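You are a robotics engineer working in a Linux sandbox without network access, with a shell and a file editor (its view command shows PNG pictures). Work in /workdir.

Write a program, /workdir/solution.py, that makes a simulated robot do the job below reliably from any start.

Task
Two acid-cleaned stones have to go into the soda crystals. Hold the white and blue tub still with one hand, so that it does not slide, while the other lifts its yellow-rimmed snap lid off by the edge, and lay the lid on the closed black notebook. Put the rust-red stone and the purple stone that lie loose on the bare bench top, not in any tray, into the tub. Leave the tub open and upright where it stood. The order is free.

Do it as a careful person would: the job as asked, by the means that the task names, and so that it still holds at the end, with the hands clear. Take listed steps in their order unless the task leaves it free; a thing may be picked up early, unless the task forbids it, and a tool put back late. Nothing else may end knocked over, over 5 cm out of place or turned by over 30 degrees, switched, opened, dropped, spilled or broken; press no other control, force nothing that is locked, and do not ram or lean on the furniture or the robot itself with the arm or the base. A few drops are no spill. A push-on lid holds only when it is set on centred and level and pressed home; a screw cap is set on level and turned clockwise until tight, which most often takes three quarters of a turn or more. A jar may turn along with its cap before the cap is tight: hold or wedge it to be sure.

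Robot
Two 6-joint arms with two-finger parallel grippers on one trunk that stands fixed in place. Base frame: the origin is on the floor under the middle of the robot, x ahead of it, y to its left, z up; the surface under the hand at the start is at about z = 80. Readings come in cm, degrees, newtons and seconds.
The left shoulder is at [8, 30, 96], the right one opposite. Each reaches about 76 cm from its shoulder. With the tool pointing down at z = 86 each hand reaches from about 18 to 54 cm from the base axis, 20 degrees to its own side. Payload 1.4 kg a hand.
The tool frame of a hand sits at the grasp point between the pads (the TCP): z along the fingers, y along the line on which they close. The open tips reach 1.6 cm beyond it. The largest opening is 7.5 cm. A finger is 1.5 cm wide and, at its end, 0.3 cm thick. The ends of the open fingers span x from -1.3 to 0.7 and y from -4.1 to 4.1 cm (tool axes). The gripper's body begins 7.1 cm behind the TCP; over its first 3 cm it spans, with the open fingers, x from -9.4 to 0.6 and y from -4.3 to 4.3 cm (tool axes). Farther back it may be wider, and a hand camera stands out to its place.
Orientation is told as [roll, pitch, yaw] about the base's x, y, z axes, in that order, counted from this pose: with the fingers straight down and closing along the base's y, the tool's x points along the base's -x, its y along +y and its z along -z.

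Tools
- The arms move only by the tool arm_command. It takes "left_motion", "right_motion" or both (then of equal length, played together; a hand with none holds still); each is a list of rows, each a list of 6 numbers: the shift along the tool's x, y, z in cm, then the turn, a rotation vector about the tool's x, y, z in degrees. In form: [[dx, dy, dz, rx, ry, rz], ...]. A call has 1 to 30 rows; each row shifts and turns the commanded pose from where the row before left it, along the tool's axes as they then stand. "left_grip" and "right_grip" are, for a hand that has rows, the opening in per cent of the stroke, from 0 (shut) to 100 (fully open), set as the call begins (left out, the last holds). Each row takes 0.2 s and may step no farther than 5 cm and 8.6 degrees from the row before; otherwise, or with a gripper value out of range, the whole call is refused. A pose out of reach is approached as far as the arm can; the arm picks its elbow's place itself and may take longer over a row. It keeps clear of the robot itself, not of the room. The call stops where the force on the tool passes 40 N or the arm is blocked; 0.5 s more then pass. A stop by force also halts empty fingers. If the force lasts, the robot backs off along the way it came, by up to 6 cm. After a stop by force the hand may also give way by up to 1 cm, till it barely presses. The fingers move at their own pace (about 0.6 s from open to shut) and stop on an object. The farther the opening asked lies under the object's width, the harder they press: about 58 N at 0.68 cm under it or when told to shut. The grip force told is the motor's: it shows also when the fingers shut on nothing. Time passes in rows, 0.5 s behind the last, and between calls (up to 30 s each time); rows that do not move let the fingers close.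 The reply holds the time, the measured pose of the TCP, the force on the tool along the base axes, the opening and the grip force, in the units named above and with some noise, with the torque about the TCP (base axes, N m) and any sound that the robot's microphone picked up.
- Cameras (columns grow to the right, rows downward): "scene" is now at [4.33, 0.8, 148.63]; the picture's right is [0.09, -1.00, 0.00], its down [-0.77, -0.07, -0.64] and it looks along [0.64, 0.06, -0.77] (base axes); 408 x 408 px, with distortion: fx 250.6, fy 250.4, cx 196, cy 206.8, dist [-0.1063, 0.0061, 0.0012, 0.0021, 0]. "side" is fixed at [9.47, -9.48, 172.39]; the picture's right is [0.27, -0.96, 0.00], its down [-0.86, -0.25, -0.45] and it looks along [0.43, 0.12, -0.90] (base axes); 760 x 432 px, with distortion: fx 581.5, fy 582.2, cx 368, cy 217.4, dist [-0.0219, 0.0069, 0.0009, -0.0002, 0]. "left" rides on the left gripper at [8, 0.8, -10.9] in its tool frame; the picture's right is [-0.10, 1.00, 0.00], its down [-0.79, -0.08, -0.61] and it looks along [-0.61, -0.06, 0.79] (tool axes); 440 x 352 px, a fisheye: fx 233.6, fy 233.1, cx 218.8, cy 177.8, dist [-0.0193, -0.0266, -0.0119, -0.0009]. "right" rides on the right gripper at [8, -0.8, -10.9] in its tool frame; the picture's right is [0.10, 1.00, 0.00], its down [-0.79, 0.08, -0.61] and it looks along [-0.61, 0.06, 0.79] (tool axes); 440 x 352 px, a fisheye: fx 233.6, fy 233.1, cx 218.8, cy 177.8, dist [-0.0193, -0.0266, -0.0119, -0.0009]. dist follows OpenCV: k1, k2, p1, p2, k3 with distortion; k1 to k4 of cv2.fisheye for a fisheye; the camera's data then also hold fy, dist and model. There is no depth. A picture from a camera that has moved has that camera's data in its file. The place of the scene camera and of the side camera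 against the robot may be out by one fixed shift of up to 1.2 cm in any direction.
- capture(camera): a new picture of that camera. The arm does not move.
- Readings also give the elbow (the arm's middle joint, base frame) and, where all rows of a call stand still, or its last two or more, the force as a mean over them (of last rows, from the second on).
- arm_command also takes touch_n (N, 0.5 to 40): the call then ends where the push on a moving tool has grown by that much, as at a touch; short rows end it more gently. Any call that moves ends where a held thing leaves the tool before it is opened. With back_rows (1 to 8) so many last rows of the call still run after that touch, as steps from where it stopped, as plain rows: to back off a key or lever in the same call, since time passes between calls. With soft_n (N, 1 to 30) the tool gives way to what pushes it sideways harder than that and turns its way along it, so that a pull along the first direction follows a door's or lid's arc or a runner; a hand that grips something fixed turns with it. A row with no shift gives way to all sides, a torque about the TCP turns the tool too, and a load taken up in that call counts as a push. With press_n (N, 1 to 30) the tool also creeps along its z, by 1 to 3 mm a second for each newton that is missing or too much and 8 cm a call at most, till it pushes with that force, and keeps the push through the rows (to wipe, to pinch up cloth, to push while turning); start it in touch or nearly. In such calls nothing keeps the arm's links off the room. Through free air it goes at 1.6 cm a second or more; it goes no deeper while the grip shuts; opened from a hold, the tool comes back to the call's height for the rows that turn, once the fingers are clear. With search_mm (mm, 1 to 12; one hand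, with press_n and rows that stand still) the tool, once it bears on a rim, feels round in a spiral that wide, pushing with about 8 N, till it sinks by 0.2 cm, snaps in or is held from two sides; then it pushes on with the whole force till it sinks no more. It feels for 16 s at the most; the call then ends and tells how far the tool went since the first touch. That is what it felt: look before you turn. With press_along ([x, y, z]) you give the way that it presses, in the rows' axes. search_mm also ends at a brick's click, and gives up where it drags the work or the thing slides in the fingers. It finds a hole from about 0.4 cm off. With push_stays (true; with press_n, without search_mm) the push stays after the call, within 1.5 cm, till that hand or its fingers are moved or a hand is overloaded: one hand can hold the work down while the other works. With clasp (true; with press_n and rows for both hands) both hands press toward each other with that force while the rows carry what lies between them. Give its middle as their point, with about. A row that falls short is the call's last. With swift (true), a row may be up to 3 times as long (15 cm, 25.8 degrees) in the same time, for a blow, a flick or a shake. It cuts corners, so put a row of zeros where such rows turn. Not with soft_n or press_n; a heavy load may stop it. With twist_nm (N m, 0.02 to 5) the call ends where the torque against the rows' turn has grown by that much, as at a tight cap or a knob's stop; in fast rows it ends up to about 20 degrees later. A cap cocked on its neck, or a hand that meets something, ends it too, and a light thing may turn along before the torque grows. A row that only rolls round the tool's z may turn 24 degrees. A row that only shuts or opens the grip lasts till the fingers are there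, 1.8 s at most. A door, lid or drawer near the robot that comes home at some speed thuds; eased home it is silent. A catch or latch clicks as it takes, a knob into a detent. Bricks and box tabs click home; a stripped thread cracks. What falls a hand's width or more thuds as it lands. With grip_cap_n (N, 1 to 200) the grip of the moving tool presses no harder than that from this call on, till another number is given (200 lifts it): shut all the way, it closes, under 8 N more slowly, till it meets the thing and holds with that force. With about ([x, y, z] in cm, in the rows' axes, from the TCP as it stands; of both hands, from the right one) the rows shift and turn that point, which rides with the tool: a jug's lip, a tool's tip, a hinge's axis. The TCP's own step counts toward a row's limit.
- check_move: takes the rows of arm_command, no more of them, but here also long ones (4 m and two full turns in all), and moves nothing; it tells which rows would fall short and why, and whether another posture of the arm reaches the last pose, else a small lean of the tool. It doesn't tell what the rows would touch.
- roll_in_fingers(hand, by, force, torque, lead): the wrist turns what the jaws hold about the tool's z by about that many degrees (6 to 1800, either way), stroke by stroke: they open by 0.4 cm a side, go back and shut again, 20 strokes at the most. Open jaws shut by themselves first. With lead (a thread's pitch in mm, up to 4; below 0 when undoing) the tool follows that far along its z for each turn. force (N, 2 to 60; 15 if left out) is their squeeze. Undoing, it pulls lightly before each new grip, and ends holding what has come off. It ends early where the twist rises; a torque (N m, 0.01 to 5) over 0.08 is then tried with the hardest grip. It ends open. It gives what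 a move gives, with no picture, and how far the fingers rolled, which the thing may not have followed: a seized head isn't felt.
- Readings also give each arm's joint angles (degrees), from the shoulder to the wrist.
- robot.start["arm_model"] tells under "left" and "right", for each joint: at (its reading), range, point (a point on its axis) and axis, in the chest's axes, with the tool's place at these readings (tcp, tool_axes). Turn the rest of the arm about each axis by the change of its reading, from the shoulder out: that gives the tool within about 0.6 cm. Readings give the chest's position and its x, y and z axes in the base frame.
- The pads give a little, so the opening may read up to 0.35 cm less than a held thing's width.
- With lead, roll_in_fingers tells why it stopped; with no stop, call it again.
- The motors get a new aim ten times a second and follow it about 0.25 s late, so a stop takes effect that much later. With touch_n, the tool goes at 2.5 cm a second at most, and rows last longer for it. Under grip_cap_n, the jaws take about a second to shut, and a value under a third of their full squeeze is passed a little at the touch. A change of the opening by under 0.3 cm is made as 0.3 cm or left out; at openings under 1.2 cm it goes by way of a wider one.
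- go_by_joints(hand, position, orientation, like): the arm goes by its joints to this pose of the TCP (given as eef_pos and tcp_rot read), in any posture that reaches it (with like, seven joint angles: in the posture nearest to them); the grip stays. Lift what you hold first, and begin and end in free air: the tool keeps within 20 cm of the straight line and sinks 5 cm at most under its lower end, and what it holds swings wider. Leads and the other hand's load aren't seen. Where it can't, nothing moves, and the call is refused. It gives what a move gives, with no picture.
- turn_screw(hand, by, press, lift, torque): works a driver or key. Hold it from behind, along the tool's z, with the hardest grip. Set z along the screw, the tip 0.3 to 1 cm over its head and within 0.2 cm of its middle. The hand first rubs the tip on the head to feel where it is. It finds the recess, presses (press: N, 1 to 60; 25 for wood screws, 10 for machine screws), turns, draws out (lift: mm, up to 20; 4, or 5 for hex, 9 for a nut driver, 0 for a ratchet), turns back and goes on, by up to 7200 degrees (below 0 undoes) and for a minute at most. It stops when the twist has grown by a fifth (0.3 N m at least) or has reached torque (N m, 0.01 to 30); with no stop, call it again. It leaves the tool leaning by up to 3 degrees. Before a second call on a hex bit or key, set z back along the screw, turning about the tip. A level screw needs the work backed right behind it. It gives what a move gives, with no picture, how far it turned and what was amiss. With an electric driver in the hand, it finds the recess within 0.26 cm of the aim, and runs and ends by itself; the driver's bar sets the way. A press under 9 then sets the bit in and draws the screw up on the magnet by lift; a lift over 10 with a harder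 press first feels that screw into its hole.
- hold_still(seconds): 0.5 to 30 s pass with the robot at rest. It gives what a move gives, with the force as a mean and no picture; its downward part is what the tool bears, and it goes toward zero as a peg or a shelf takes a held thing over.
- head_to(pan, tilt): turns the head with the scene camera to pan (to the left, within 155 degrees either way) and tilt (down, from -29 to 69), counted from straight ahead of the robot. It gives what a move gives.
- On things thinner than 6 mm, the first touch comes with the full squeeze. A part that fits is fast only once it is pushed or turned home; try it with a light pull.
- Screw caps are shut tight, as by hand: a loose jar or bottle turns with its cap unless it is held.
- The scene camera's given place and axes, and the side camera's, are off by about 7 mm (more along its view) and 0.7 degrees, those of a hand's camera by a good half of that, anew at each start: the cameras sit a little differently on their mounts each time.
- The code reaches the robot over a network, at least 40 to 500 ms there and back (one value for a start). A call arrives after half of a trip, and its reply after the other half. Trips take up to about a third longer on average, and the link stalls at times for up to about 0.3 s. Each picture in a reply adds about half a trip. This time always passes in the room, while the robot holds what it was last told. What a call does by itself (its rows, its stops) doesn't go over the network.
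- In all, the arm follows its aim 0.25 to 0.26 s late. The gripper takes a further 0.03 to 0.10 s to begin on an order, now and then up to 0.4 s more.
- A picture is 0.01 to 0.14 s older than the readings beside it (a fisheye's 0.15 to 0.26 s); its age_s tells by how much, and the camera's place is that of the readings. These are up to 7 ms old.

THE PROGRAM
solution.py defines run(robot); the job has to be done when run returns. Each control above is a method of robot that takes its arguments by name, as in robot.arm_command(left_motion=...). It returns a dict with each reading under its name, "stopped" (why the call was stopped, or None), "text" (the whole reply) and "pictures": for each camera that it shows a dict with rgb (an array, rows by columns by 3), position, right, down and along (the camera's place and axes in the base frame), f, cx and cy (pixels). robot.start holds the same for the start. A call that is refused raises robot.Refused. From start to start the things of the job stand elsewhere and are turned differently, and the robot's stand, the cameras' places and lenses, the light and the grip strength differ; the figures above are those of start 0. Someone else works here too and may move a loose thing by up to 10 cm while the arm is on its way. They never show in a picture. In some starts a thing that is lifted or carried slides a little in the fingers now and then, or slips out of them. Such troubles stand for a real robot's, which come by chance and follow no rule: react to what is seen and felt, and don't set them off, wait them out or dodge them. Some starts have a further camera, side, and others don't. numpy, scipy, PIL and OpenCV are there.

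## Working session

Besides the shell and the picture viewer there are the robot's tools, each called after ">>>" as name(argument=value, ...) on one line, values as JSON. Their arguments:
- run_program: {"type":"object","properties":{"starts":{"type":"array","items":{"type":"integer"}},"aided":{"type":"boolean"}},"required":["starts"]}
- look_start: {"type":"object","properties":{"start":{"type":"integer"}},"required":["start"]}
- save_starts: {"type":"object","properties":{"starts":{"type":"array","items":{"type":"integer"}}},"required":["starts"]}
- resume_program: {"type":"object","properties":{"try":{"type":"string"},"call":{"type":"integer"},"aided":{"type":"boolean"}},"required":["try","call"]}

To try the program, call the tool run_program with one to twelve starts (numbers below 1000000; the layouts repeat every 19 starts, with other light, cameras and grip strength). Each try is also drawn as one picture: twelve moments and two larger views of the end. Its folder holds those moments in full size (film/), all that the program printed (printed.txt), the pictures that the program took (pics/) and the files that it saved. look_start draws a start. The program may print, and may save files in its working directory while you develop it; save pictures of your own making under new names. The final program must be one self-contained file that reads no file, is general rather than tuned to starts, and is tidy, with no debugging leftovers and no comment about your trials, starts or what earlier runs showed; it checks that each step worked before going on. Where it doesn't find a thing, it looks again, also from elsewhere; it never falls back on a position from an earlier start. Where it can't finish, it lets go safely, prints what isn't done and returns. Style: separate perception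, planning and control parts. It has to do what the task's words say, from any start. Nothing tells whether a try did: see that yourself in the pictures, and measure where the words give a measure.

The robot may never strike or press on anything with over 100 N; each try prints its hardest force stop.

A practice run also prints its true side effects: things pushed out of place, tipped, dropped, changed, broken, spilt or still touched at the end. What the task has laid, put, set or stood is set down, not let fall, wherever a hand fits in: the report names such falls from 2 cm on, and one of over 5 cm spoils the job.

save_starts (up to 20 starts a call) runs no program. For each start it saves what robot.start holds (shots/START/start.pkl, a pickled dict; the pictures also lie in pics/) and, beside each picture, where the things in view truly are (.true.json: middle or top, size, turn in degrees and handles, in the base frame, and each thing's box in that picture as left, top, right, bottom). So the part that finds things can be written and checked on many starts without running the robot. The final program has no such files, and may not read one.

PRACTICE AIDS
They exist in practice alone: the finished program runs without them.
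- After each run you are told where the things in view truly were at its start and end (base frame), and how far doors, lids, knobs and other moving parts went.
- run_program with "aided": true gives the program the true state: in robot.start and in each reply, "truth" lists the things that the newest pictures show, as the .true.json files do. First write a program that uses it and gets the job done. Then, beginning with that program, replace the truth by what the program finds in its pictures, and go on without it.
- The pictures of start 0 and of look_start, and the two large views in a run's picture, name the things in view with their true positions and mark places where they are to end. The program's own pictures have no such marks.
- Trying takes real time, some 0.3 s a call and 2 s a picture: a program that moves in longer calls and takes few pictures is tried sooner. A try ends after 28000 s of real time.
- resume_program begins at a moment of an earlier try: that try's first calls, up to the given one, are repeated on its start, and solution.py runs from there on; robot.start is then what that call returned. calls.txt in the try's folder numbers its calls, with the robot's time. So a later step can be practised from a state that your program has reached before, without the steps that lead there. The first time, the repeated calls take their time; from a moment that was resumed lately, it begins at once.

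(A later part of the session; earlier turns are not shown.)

```bash
cd /workdir && sed -n 1,520p solution.py
```

```text
"""Open the soda tub with two hands, lay its lid on the notebook and put the two loose stones in.

Lengths are in cm, angles in degrees and forces in N unless a name says otherwise.
"""
from collections import namedtuple
from functools import cache
from itertools import product

import cv2
import numpy as np
from scipy import ndimage
from scipy.optimize import least_squares
from scipy.spatial.transform import Rotation

# ======================================================================================
# The things of the job, and geometry
# ======================================================================================

BENCH = 80.0
TUB_HEIGHT, TUB_FOOT_R, TUB_RIM_R = 10.7, 5.0, 5.53
STRIPE_HEIGHT = 9.5
LID_R, LID_BOTTOM, LID_TOP, LID_THICK = 5.84, 10.23, 11.08, 0.85
NOTEBOOK_HALF, NOTEBOOK_TOP = (10.5, 7.75), 1.3
STONE_HEIGHT, STONE_R = 2.8, 2.05
STONES = ("rust-red stone", "purple stone")
FULL_OPENING, RELEASE_GAP, HIGHEST_RELEASE = 7.5, 1.0, 8.2
HELD_STONE = np.array([-0.1, 0.0, 0.7])  # its middle, in tool axes
FINGERTIP = np.array([0.7, 0.0, 1.6])  # between the corners on the camera's side, in tool axes
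HAND_CAMERA = np.array([8.0, 0.0, -10.9])  # in tool axes
CLAMP_FORCES = (21, 25, 29, 32)
THUMB_SLANT = 30  # between the prying fingers and the tub's radius
LID_AHEAD = 7.0  # from the TCP to the middle of the held lid
UP = np.array([0.0, 0.0, 1.0])

Pose = namedtuple("Pose", "p R")


class Trouble(Exception):
    """A step did not work out."""


class Stuck(Exception):
    """Trying again would be of no use."""


def unit(v):
    return np.asarray(v, float) / np.linalg.norm(v)


def turn(vector):
    """Rotation matrix of a rotation vector in radians."""
    return cv2.Rodrigues(np.asarray(vector, float))[0]


def turn_vector(matrix):
    return Rotation.from_matrix(matrix).as_rotvec()


def at_height(eye, point, height):
    """Where the ray from eye through point meets a level plane."""
    return eye + (point - eye) * (height - eye[2]) / (point[2] - eye[2])


def heading(azimuth):
    a = np.radians(azimuth)
    return np.stack([np.cos(a), np.sin(a), 0 * a], -1)


def azimuth_of(v):
    return np.degrees(np.arctan2(v[1], v[0]))


def flat_distance(a, b):
    return np.linalg.norm((np.asarray(a)[..., :2] - np.asarray(b)[..., :2]), axis=-1)


def aim(azimuth, dip, roll=0.0):
    """Tool axes with the fingers pointing along azimuth, dip below level; roll 0 has the camera below."""
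    ahead, c, s = heading(azimuth), np.cos(np.radians(dip)), np.sin(np.radians(dip))
    z, x = ahead * c - UP * s, -ahead * s - UP * c
    return np.c_[x, np.cross(z, x), z] @ turn([0, 0, np.radians(roll)])


def upright(place, yaw=0.0):
    return Pose(np.array([place[0], place[1], BENCH]), turn(UP * np.radians(yaw)))


def levelled(pose):
    """The frame with the same origin and z axis, but not turned about it."""
    return Pose(pose.p, turn(np.cross(UP, pose.R[:, 2])))


def moved(pose, shift):
    return Pose(pose.p + shift, pose.R)


def within(frame, pose):
    """A pose given in the base frame, as seen from frame."""
    return Pose((pose.p - frame.p) @ frame.R, frame.R.T @ pose.R)


def placed(frame, pose):
    """A pose given in frame, as seen from the base."""
    return Pose(frame.p + frame.R @ pose.p, frame.R @ pose.R)


def lean_between(frame, other):
    return np.degrees(np.linalg.norm(frame.R[:, 2] - other.R[:, 2]))


def wall_radius(height):
    return TUB_FOOT_R + (TUB_RIM_R - TUB_FOOT_R) * height / TUB_HEIGHT


# ======================================================================================
# Perception
# ======================================================================================

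class View:
    """A picture with the place and lens of its camera."""

    def __init__(self, picture, shift=0.0):
        self.rgb = np.asarray(picture["rgb"]).astype(np.float32)
        self.p = np.array(picture["position"], float) + shift
        self.R = Rotation.from_matrix(np.c_[picture["right"], picture["down"], picture["along"]]).as_matrix()
        self.focal = np.array([picture["f"], picture.get("fy", picture["f"])])
        self.centre = np.array([picture["cx"], picture["cy"]])
        self.dist = np.r_[picture.get("dist", []), np.zeros(5)]
        self.fisheye = picture.get("model") == "fisheye"

    def project(self, points):
        """Pixels of base-frame points; what lies outside the lens's field lands outside the picture."""
        local, k = (np.asarray(points, float) - self.p) @ self.R, self.dist
        x, y, z = local[..., 0], local[..., 1], local[..., 2]
        radius = np.hypot(x, y) + 1e-9
        angle = np.arctan2(radius, z)
        if self.fisheye:
            a2 = angle ** 2
            gain = angle * (1 + a2 * (k[0] + a2 * (k[1] + a2 * (k[2] + a2 * k[3])))) / radius
            u, v = x * gain, y * gain
        else:
            x, y = x / np.maximum(z, 1e-3), y / np.maximum(z, 1e-3)
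            r2 = np.minimum(x * x + y * y, 4.0)
            gain = 1 + r2 * (k[0] + r2 * (k[1] + r2 * k[4]))
            u = x * gain + 2 * k[2] * x * y + k[3] * (r2 + 2 * x * x)
            v = y * gain + k[2] * (r2 + 2 * y * y) + 2 * k[3] * x * y
        pixels = np.stack([u, v], -1) * self.focal + self.centre
        return np.where((angle < 1.0)[..., None], pixels, -99.0)

    def ray(self, pixel):
        """Roughly, the direction in which a pixel looks."""
        return unit(self.R @ np.r_[(pixel - self.centre) / self.focal, 1])

    def sees(self, pixels, border=3):
        size = np.array(self.rgb.shape[1::-1])
        return ((pixels > border) & (pixels < size - 1 - border)).all(-1)


def sample(image, pixels):
    """Values of image at an array of (column, row) pairs; zero outside."""
    pixels = np.asarray(pixels, np.float32)
    flat = pixels.reshape(-1, 2)
    flat = np.vstack([flat, np.zeros((-len(flat) % 512, 2), np.float32)]).reshape(-1, 512, 2)
    values = cv2.remap(image, flat[..., 0], flat[..., 1], cv2.INTER_LINEAR, borderMode=cv2.BORDER_CONSTANT)
    return values.reshape((-1,) + image.shape[2:])[:pixels.size // 2].reshape(pixels.shape[:-1] + image.shape[2:])


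def hull_mask(view, points, grow=0):
    """The pixels that the convex body spanned by points covers."""
    pixels = view.project(points)
    return filled_hull(view, pixels[pixels[:, 0] != -99.0], grow)


def filled_hull(view, pixels, grow):
    mask = np.zeros(view.rgb.shape[:2], np.uint8)
    if len(pixels) >= 3:
        hull = cv2.convexHull(np.round(pixels).astype(np.int32))
        cv2.fillConvexPoly(mask, hull, 1)
        cv2.polylines(mask, [hull], True, 1, 2 * grow + 1)
    return mask > 0


def circle(radius, height=0.0, count=36):
    return radius * heading(np.linspace(0, 360, count, endpoint=False)) + UP * height


def finger_mask(view, tool, opening, load=None):
    """The pixels of a hand's camera that its own gripper covers, and the load spanned by points in tool axes."""
    parts = [[(x, y, z) for x in (-9.4, 0.8) for y in (-5.5, 0, 5.5) for z in (-6.3, -8)]]
    for side in (-1, 1):
        outline = [(0.7, 0.35, 1.6), (-0.9, 0.35, 1.6), (0.7, 2.5, -5.0), (-6.3, 0.5, -4.0), (-9.0, 0.5, -6.3), (0.7, 2.5, -6.5)]
        parts.append([(x, side * (opening / 2 + y), z) for x, thick, z in outline for y in (0, thick)])
    if load is not None:
        parts.append(load)
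    return np.any([hull_mask(view, tool.p + np.array(part) @ tool.R.T, 3) for part in parts], axis=0)


def tub_mask(view, foot, grow=0.0):
    return hull_mask(view, foot + np.vstack([circle(TUB_FOOT_R + grow), circle(LID_R + grow, LID_TOP)]), 1)


def camera_error(view, tool, opening):
    """How far a hand's camera sits from where it is said to, in tool axes, from its two fingertips."""
    tips = tool.p + np.array([(0.5, side * (opening / 2 + 0.15), 1.6) for side in (-1, 1)]) @ tool.R.T
    zoom, reach, found = 4, 30, []
    offsets = np.arange(-reach, reach, 1 / zoom)
    window = np.stack(np.meshgrid(offsets, offsets), -1)
    for expected in view.project(tips):
        grey = cv2.GaussianBlur(sample(view.rgb, expected + window).mean(-1), (0, 0), 0.5 * zoom)
        dark, light = np.percentile(grey, 2), np.median(grey[:reach])
        labels, _ = ndimage.label(grey < (dark + light) / 2)
        bottom = labels[-1][labels[-1] > 0]
        if light - dark < 40 or not len(bottom):
            return None
        rows, columns = np.nonzero(labels == np.bincount(bottom).argmax())
        if rows.min() == 0:
            return None
        found.append(expected + [offsets[columns[rows < rows.min() + 2 * zoom]].mean(), offsets[rows.min()]])
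    fit = least_squares(lambda error: (view.project(tips - tool.R @ error) - found).ravel(), np.zeros(3), diff_step=1e-3)
    return fit.x if np.linalg.norm(fit.x) < 3.0 and abs(fit.fun).max() < 1.5 else None


class TopView:
    """A picture laid onto a level plane; the grid's rows run along y and so along the wood's grain.

    Stretch takes the grid's own lengths, in which all its shapes are measured, to those on the plane."""

    def __init__(self, view, height, middle, reach, cell, hidden=None, stretch=np.eye(2)):
        grid = np.stack(np.meshgrid(*(np.arange(-r, r, cell) for r in reach), indexing="ij"), -1)
        self.cell, self.eye, self.shrink = cell, view.p, np.linalg.inv(stretch)
        self.points = np.dstack([grid @ stretch.T + middle[:2], np.full(grid.shape[:2], height)])
        pixels = view.project(self.points)
        self.valid = view.sees(pixels)
        if hidden is not None:
            self.valid &= sample(hidden.astype(np.float32), pixels) < 0.1
        self.rgb = sample(cv2.GaussianBlur(view.rgb, (0, 0), 0.6), pixels)
        logs = np.log(cv2.GaussianBlur(self.rgb, (0, 0), 1.3) + 4)
        self.light, self.green, self.blue = logs.mean(-1), logs[..., 1] - logs[..., 0], logs[..., 2] - logs[..., 1]
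        reddish = self.valid & (self.green < -0.25)
        yellowness = self.green - self.blue
        self.wood_light, wood_yellowness = np.median([self.light[reddish], yellowness[reddish]], 1) if reddish.any() else (4, 0)
        pale = self.light > self.wood_light + 0.85
        self.foreign = self.valid & (pale | (self.green > -0.12) | (yellowness > wood_yellowness + 0.24))
        self.wood = self.valid & ~self.foreign

    def distance(self, place):
        return np.linalg.norm((self.points - place)[..., :2] @ self.shrink.T, axis=-1)

    def mean_within(self, values, outer, inner=-1.0):
        """At each cell, the mean of values over a disc or a ring round it."""
        steps = np.arange(-int(outer / self.cell), int(outer / self.cell) + 1) * self.cell
        distance = np.hypot(*np.meshgrid(steps, steps))
        kernel = ((distance <= outer) & (distance > inner)).astype(np.float32)
        return cv2.filter2D(values.astype(np.float32), -1, kernel / kernel.sum(), borderType=cv2.BORDER_CONSTANT)

    def peak(self, score):
        index = np.unravel_index(score.argmax(), score.shape)
        return self.points[index], score[index]

    def bare_round(self):
        """At each cell, the share of wood in what is seen round a stone that lay there."""
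        return self.mean_within(self.wood, 5.5, 3.0) / np.maximum(self.mean_within(self.valid, 5.5, 3.0), 0.3)

    def change_along_grain(self, usable):
        """How sharply the colour changes along the rows, against what is usual; grain and sheen hardly do."""
        blur = 0.25 / self.cell
        slope = ndimage.gaussian_filter(np.log(self.rgb + 4), (blur, blur, 0), order=(0, 1, 0))
        size = np.linalg.norm(slope, axis=-1)
        scatter = np.cov(slope[usable & (size <= np.percentile(size[usable], 85))].T) + 1e-9 * np.eye(3)
        change = np.sqrt(ndimage.gaussian_filter(np.einsum("ijk,kl,ijl->ij", slope, np.linalg.inv(scatter), slope), 1.2 * blur))
        return change / (np.median(change[usable]) + 1e-9)


def work_area(view, height, hidden=None):
    return TopView(view, height, (55, 10), (28, 50), 0.25, hidden)


def find_level_lid(view, height):
    """The middle of the lid, lying level and either way up with its top at height; None if it isn't seen so."""
    top = work_area(view, BENCH + height)
    yellow = (top.blue < -0.45) & (top.green > -0.35) & (top.light > top.wood_light + 0.3)
    pale = (top.light > top.wood_light + 0.6) & (abs(top.blue) < 0.25)
    middle, score = top.peak(top.mean_within(yellow, 5.8, 5.1) * top.mean_within(pale | yellow, 3.5))
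    return middle if score > 0.35 else None


def find_notebook(view, hidden):
    """The frame of the black notebook, roughly, which may be partly hidden; None if it isn't seen."""
    top = work_area(view, BENCH + NOTEBOOK_TOP, hidden)
    black = np.where(top.valid, (top.green > -0.2) & (abs(top.blue) < 0.17) & (top.light < top.wood_light + 0.75), 0.45)
    best, reach = (None, 0.44), int(16 / top.cell)
    offsets = np.stack(np.meshgrid(*[np.arange(-reach, reach + 1) * top.cell] * 2, indexing="ij"), -1)
    for yaw in range(0, 180, 6):
        beyond = (abs(offsets @ heading(np.array([yaw, yaw + 90]))[:, :2].T) - NOTEBOOK_HALF).max(-1)
        cover, margin = beyond < 0, (beyond > 0) & (beyond < 2)
        kernel = (cover / cover.sum() - margin / margin.sum()).astype(np.float32)
        place, score = top.peak(cv2.filter2D(black.astype(np.float32), -1, kernel, borderType=cv2.BORDER_CONSTANT))
        best = max(best, (upright(place, yaw), score), key=lambda item: item[1])
    return best[0]


Sighting = namedtuple("Sighting", "kind place score")
DIM = "dim thing"


def stone_kind(top, place):
    """Which of the two stones lies at place; DIM if the thing is too dark to tell, None if it is neither.

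    Hues are taken against the wood's round it, which neither shade nor sheen changes."""
    distance = top.distance(place)
    core, ring = top.valid & (distance < 1.8), top.wood & (distance > 3) & (distance < 6)
    if not (core.any() and ring.any()):
        return None
    rgb = cv2.GaussianBlur(top.rgb, (0, 0), 0.3 / top.cell)
    wood, grey = np.median(rgb[ring], 0), rgb.mean(-1) + 4
    red = unit(wood - wood.mean())
    yellow, saturation = rgb @ unit(np.cross([1, 1, 1], red)) / grey, rgb @ red / grey
    low, middle, high = np.percentile(yellow[core], (15, 50, 85))
    saturation = np.median(saturation[core]) / np.median(saturation[ring])
    brightness = np.percentile(grey[core], 95) / wood.mean()
    if not 1.15 < brightness < 2.7:
        return DIM if brightness < 2 else None
    if low < (-0.055 if saturation > 0.12 else -0.1) and high > -0.17 and saturation < 0.62:
        return "purple stone"
    if middle > 0.012 and high > max(0.025, np.percentile(yellow[ring], 90)) and 0.55 < saturation < 1.6:
        return "rust-red stone"
    return None


def stony_cells(top):
    """How surely each cell lies between two sharp ends a stone's width apart, clear of larger or paler things."""
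    labels, _ = ndimage.label(top.mean_within(top.foreign, 0.5) > 0.85)
    large = np.bincount(labels.ravel())[labels] * top.cell ** 2 > 22
    other = (labels > 0) & (large | (top.light > top.wood_light + 1.0))
    usable = (top.mean_within(~top.valid, 1.0) < 0.01) & (top.mean_within(other, 1.6) < 0.01)
    if usable.sum() < 200:
        return np.zeros(usable.shape)
    ends = np.clip(top.change_along_grain(usable) - 2.1, 0, 1) * usable
    between = ndimage.grey_closing(ends, (1, int(3.4 / top.cell) | 1)) * usable
    return ndimage.grey_erosion(between, (1, int(0.8 / top.cell) | 1))


def find_stones(top):
    """Things of a stone's size that lie on the bare bench, the clearest first."""
    stony = stony_cells(top)
    score = top.mean_within(stony, 1.5) - 1.5 * top.mean_within(stony, 4.4, 3.4)
    score *= np.clip((top.bare_round() - 0.45) / 0.25, 0, 1)
    patches, _ = ndimage.label(ndimage.binary_opening(stony > 0.5, iterations=int(0.5 / top.cell)))
    sightings = []
    for _ in range(8):
        place, value = top.peak(score)
        if value < 0.55:
            break
        score[top.distance(place) < 3.8] = 0
        votes = np.bincount(patches[top.distance(place) < 1.5], minlength=2)
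        patch = stony * (patches == 1 + votes[1:].argmax())
        if patch[top.distance(place) < 3.2].sum() * top.cell ** 2 < 6:
            continue
        for _ in range(3):
            weight = patch * (top.distance(place) < 3.3)
            place = np.tensordot(weight, top.points, 2) / weight.sum()
        place = place + 0.35 * unit((place - top.eye) * [1, 1, 0])  # the patch takes in the shadow at the stone's foot
        sightings.append(Sighting(stone_kind(top, place), place, value))
    return sightings


def roughness(rgb):
    """How much the colour varies in the direction in which it varies least; grain, edges and shadows hardly count."""
    logs = np.log(rgb + np.median(rgb) + 1)
    slopes = np.stack([ndimage.gaussian_filter(logs, (1.1, 1.1, 0), order=order) for order in ((1, 0, 0), (0, 1, 0))], -2)
    slopes -= ndimage.gaussian_filter(slopes, (2.5, 2.5, 0, 0))
    size = np.linalg.norm(slopes, axis=-1)
    scatter = np.cov(slopes[size <= np.percentile(size, 60)].T)
    slopes = slopes @ np.linalg.cholesky(np.linalg.inv(scatter + (0.1 * np.trace(scatter) + 1e-12) * np.eye(3)))
    spread = ndimage.gaussian_filter(slopes @ slopes.swapaxes(-1, -2), (2, 2, 0, 0))
    return np.sqrt(np.linalg.eigvalsh(spread)[..., 0] + 1e-9)


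def stone_middle(view, hidden, place):
    """The middle of the rough patch that a stone near place shows from close by; None if there is no such patch."""
    along = unit(place - view.p)
    across = unit(np.cross(along, UP))
    grid = np.stack(np.meshgrid(*[np.linspace(-5.5, 5.5, 111)] * 2, indexing="ij"), -1)
    points, near = place + grid @ [np.cross(across, along), across], np.linalg.norm(grid, axis=-1) < 2.6
    pixels = view.project(points)
    rgb = sample(cv2.GaussianBlur(view.rgb, (0, 0), 0.5), pixels)
    valid = view.sees(pixels) & (sample(hidden.astype(np.float32), pixels) < 0.1)
    wood = valid & (rgb[..., 1] < 0.78 * rgb[..., 0])
    if wood.sum() < 500:
        return None
    pale = ndimage.binary_opening(rgb.min(-1) > 2.3 * np.median(rgb[wood].mean(-1)), iterations=2)
    known = ~ndimage.binary_dilation(pale | ~valid, iterations=3)
    blurred = ndimage.gaussian_filter(np.dstack([rgb * known[..., None], known]), (4, 4, 0))
    rough = roughness(np.where(known[..., None], rgb, blurred[..., :3] / (blurred[..., 3:] + 1e-6)))
    rough = (rough / np.median(rough[wood]) - 1) * known
    level = ndimage.median_filter(rough[::3, ::3], 7)[near[::3, ::3]].max()
    if level < 0.5:
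        return None
    votes = np.where(known, np.clip(rough / level, 0, 1) - 0.5, -0.15).astype(np.float32)
    offsets, scores = grid[28:-28, 28:-28], []
    for tall, wide, skew in product((1.5, 1.8, 2.1), (1.7, 2.0, 2.3), (-0.7, 0, 0.7)):
        ellipse = (offsets @ np.linalg.inv([[tall ** 2, skew], [skew, wide ** 2]]) * offsets).sum(-1) < 1
        scores.append(cv2.filter2D(votes, -1, ellipse.astype(np.float32))[near])
    return at_height(view.p, points[near][np.max(scores, 0).argmax()], place[2])


def area_round(view, hidden, place, reach):
    """The bench round place, on a grid in which a stone at place looks round."""
    middle = np.r_[place[:2], BENCH + STONE_HEIGHT / 2]
    lean = (middle - view.p)[:2] / (view.p - middle)[2] * STONE_HEIGHT / 2 / STONE_R
    stretch = np.linalg.cholesky(np.eye(2) + np.outer(lean, lean))
    return TopView(view, middle[2], middle, (reach + 7, reach + 10), 0.15, hidden, stretch)


def stones_round(view, hidden, place, reach):
    return [stone for stone in find_stones(area_round(view, hidden, place, reach)) if flat_distance(stone.place, place) < reach]


def stones_close_by(view, hidden, place, reach):
    """The stones within reach of place in a close picture, each at the middle of its outline."""
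    top = area_round(view, hidden, place, reach)
    bare, stones = top.bare_round(), []
    for guess in [stone.place for stone in find_stones(top)] + [place]:
        middle = stone_middle(view, hidden, guess)
        if middle is not None and flat_distance(middle, place) < reach and bare.flat[top.distance(middle).argmin()] > 0.56:
            stones.append(Sighting(stone_kind(top, middle), middle, 1.0))
    return stones


def bench_front(top):
    """The x of the bench's near edge."""
    return top.points[np.argmax(top.wood.sum(1) > 0.5 * top.valid.sum(1)), 0, 0]


def find_clutter(top):
    """Upright cylinders (x, y, radius, height) round all that stands on the bench; what is large is taken as tall."""
    foreign = top.foreign & (top.points[..., 0] > bench_front(top) + 1.5)
    solid = ndimage.binary_opening(top.mean_within(foreign, 0.8) > 0.5, iterations=2)
    labels, _ = ndimage.label(solid)
    height = np.where(np.bincount(labels.ravel())[labels] * top.cell ** 2 > 120, 8.5, 3.0)
    cylinders = np.dstack([top.points[..., :2], np.full(solid.shape, 0.5), height])
    return cylinders[::4, ::4][solid[::4, ::4]]


Edges = namedtuple("Edges", "points along outward tone thin")
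Fit = namedtuple("Fit", "pose share")
YELLOW, RED, BRIGHT, DARK, GREY = range(5)


def tub_edges(eye, state):
    """The edges of the "shut", "ajar" or "open" tub that are seen from eye, all in the tub's frame."""
    radial = circle(1.0, count=72)
    distance, parts = np.hypot(*eye[:2]), []

    def add(points, along, outward, tone, seen, thin=False, under_lid=False):
        if under_lid and state != "open" and eye[2] > LID_BOTTOM:
            share = (LID_BOTTOM - 0.25 - points[:, 2:]) / (eye[2] - points[:, 2:])
            seen = seen & (flat_distance(points + (eye - points) * share, np.zeros(2)) > LID_R)
        vectors = [np.broadcast_to(v, points.shape)[seen] for v in (points, along, outward)]
        parts.append(vectors + [np.full(seen.sum(), tone), np.full(seen.sum(), thin)])

    def ring(radius, height, outward, tone, facing=(-9, 9), **options):
        cosine = (radial @ eye - radius) / distance
        add(radial * radius + UP * height, np.cross(UP, radial), outward, tone,
            (cosine > facing[0]) & (cosine < facing[1]), **options)

    if state == "shut":
        ring(LID_R, LID_BOTTOM, -UP, YELLOW, (0.15, 9))
        if eye[2] > LID_TOP:
            ring(LID_R - 0.04, LID_TOP, radial, YELLOW, (-9, 0))
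        else:
            ring(LID_R - 0.04, LID_TOP, UP, YELLOW, (0.15, 9))
        if eye[2] - LID_TOP > 0.3 * distance:
            ring(4.88, 10.92, -radial, YELLOW)
            ring(4.26, 10.92, radial, RED)
    if state == "open":
        ring(TUB_RIM_R, TUB_HEIGHT, radial, BRIGHT, (-9, 0))
        ring(TUB_RIM_R - 0.08, TUB_HEIGHT, radial, DARK, (0.15, 9), thin=True)
    ring(wall_radius(STRIPE_HEIGHT), STRIPE_HEIGHT, UP, RED, (0.2, 9), thin=True, under_lid=True)
    ring(TUB_FOOT_R, 0.0, -UP, BRIGHT, (0.2, 9), under_lid=True)
    if wall_radius(eye[2]) < 0.9 * distance:
        heights = np.linspace(1, 8.5, 12)[:, None]
        for side in (-1, 1):
            out = heading(azimuth_of(eye) + side * np.degrees(np.arccos(wall_radius(eye[2]) / distance)))
            add(out * wall_radius(heights) + UP * heights, UP + 0.05 * out, out, BRIGHT, np.ones(12, bool), under_lid=True)
    return Edges(*(np.concatenate(column) for column in zip(*parts)))


def notebook_edges(eye):
    """The notebook's outline as seen from eye, in its own frame."""
    points, along, outward = [], [], []
    for index, out in enumerate(heading(np.arange(0, 360, 90))):
        half, length = NOTEBOOK_HALF[index % 2], NOTEBOOK_HALF[1 - index % 2]
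        for step in np.arange(1 - length, length - 0.9, 0.6):
            points.append(out * half + np.cross(UP, out) * step + UP * NOTEBOOK_TOP * (eye @ out < half))
            along.append(np.cross(UP, out))
            outward.append(out)
    return Edges(np.array(points), np.array(along), np.array(outward), np.full(len(points), GREY), np.zeros(len(points), bool))


class EdgeFinder:
    """Finds the pose of an upright thing by fitting its edges to one picture."""

    def __init__(self, view, model, hidden=None):
        self.view, self.model = view, model
        red, green, blue = np.moveaxis(view.rgb, -1, 0)
        self.tones = [green - blue, red.copy(), blue.copy(), -green, blue - red]
        self.hidden = np.zeros(red.shape, np.float32) if hidden is None else hidden.astype(np.float32)

    def edges(self, pose):
        """The edges in view, and for each point its pixel and the directions along and across the edge there."""
        edges = self.model((self.view.p - pose.p) @ pose.R)
        at, ahead, outside = (self.view.project(pose.p + (edges.points + 0.05 * step) @ pose.R.T)
                              for step in (0, edges.along, edges.outward))
        along = (ahead - at) / (np.linalg.norm(ahead - at, axis=1, keepdims=True) + 1e-9)
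        across = along[:, ::-1] * [-1, 1]
        return edges, at, along, across * np.sign(((outside - at) * across).sum(1, keepdims=True))

    def shown(self, pixels, border=3):
        return self.view.sees(pixels, border) & (sample(self.hidden, pixels) < 0.1)
```

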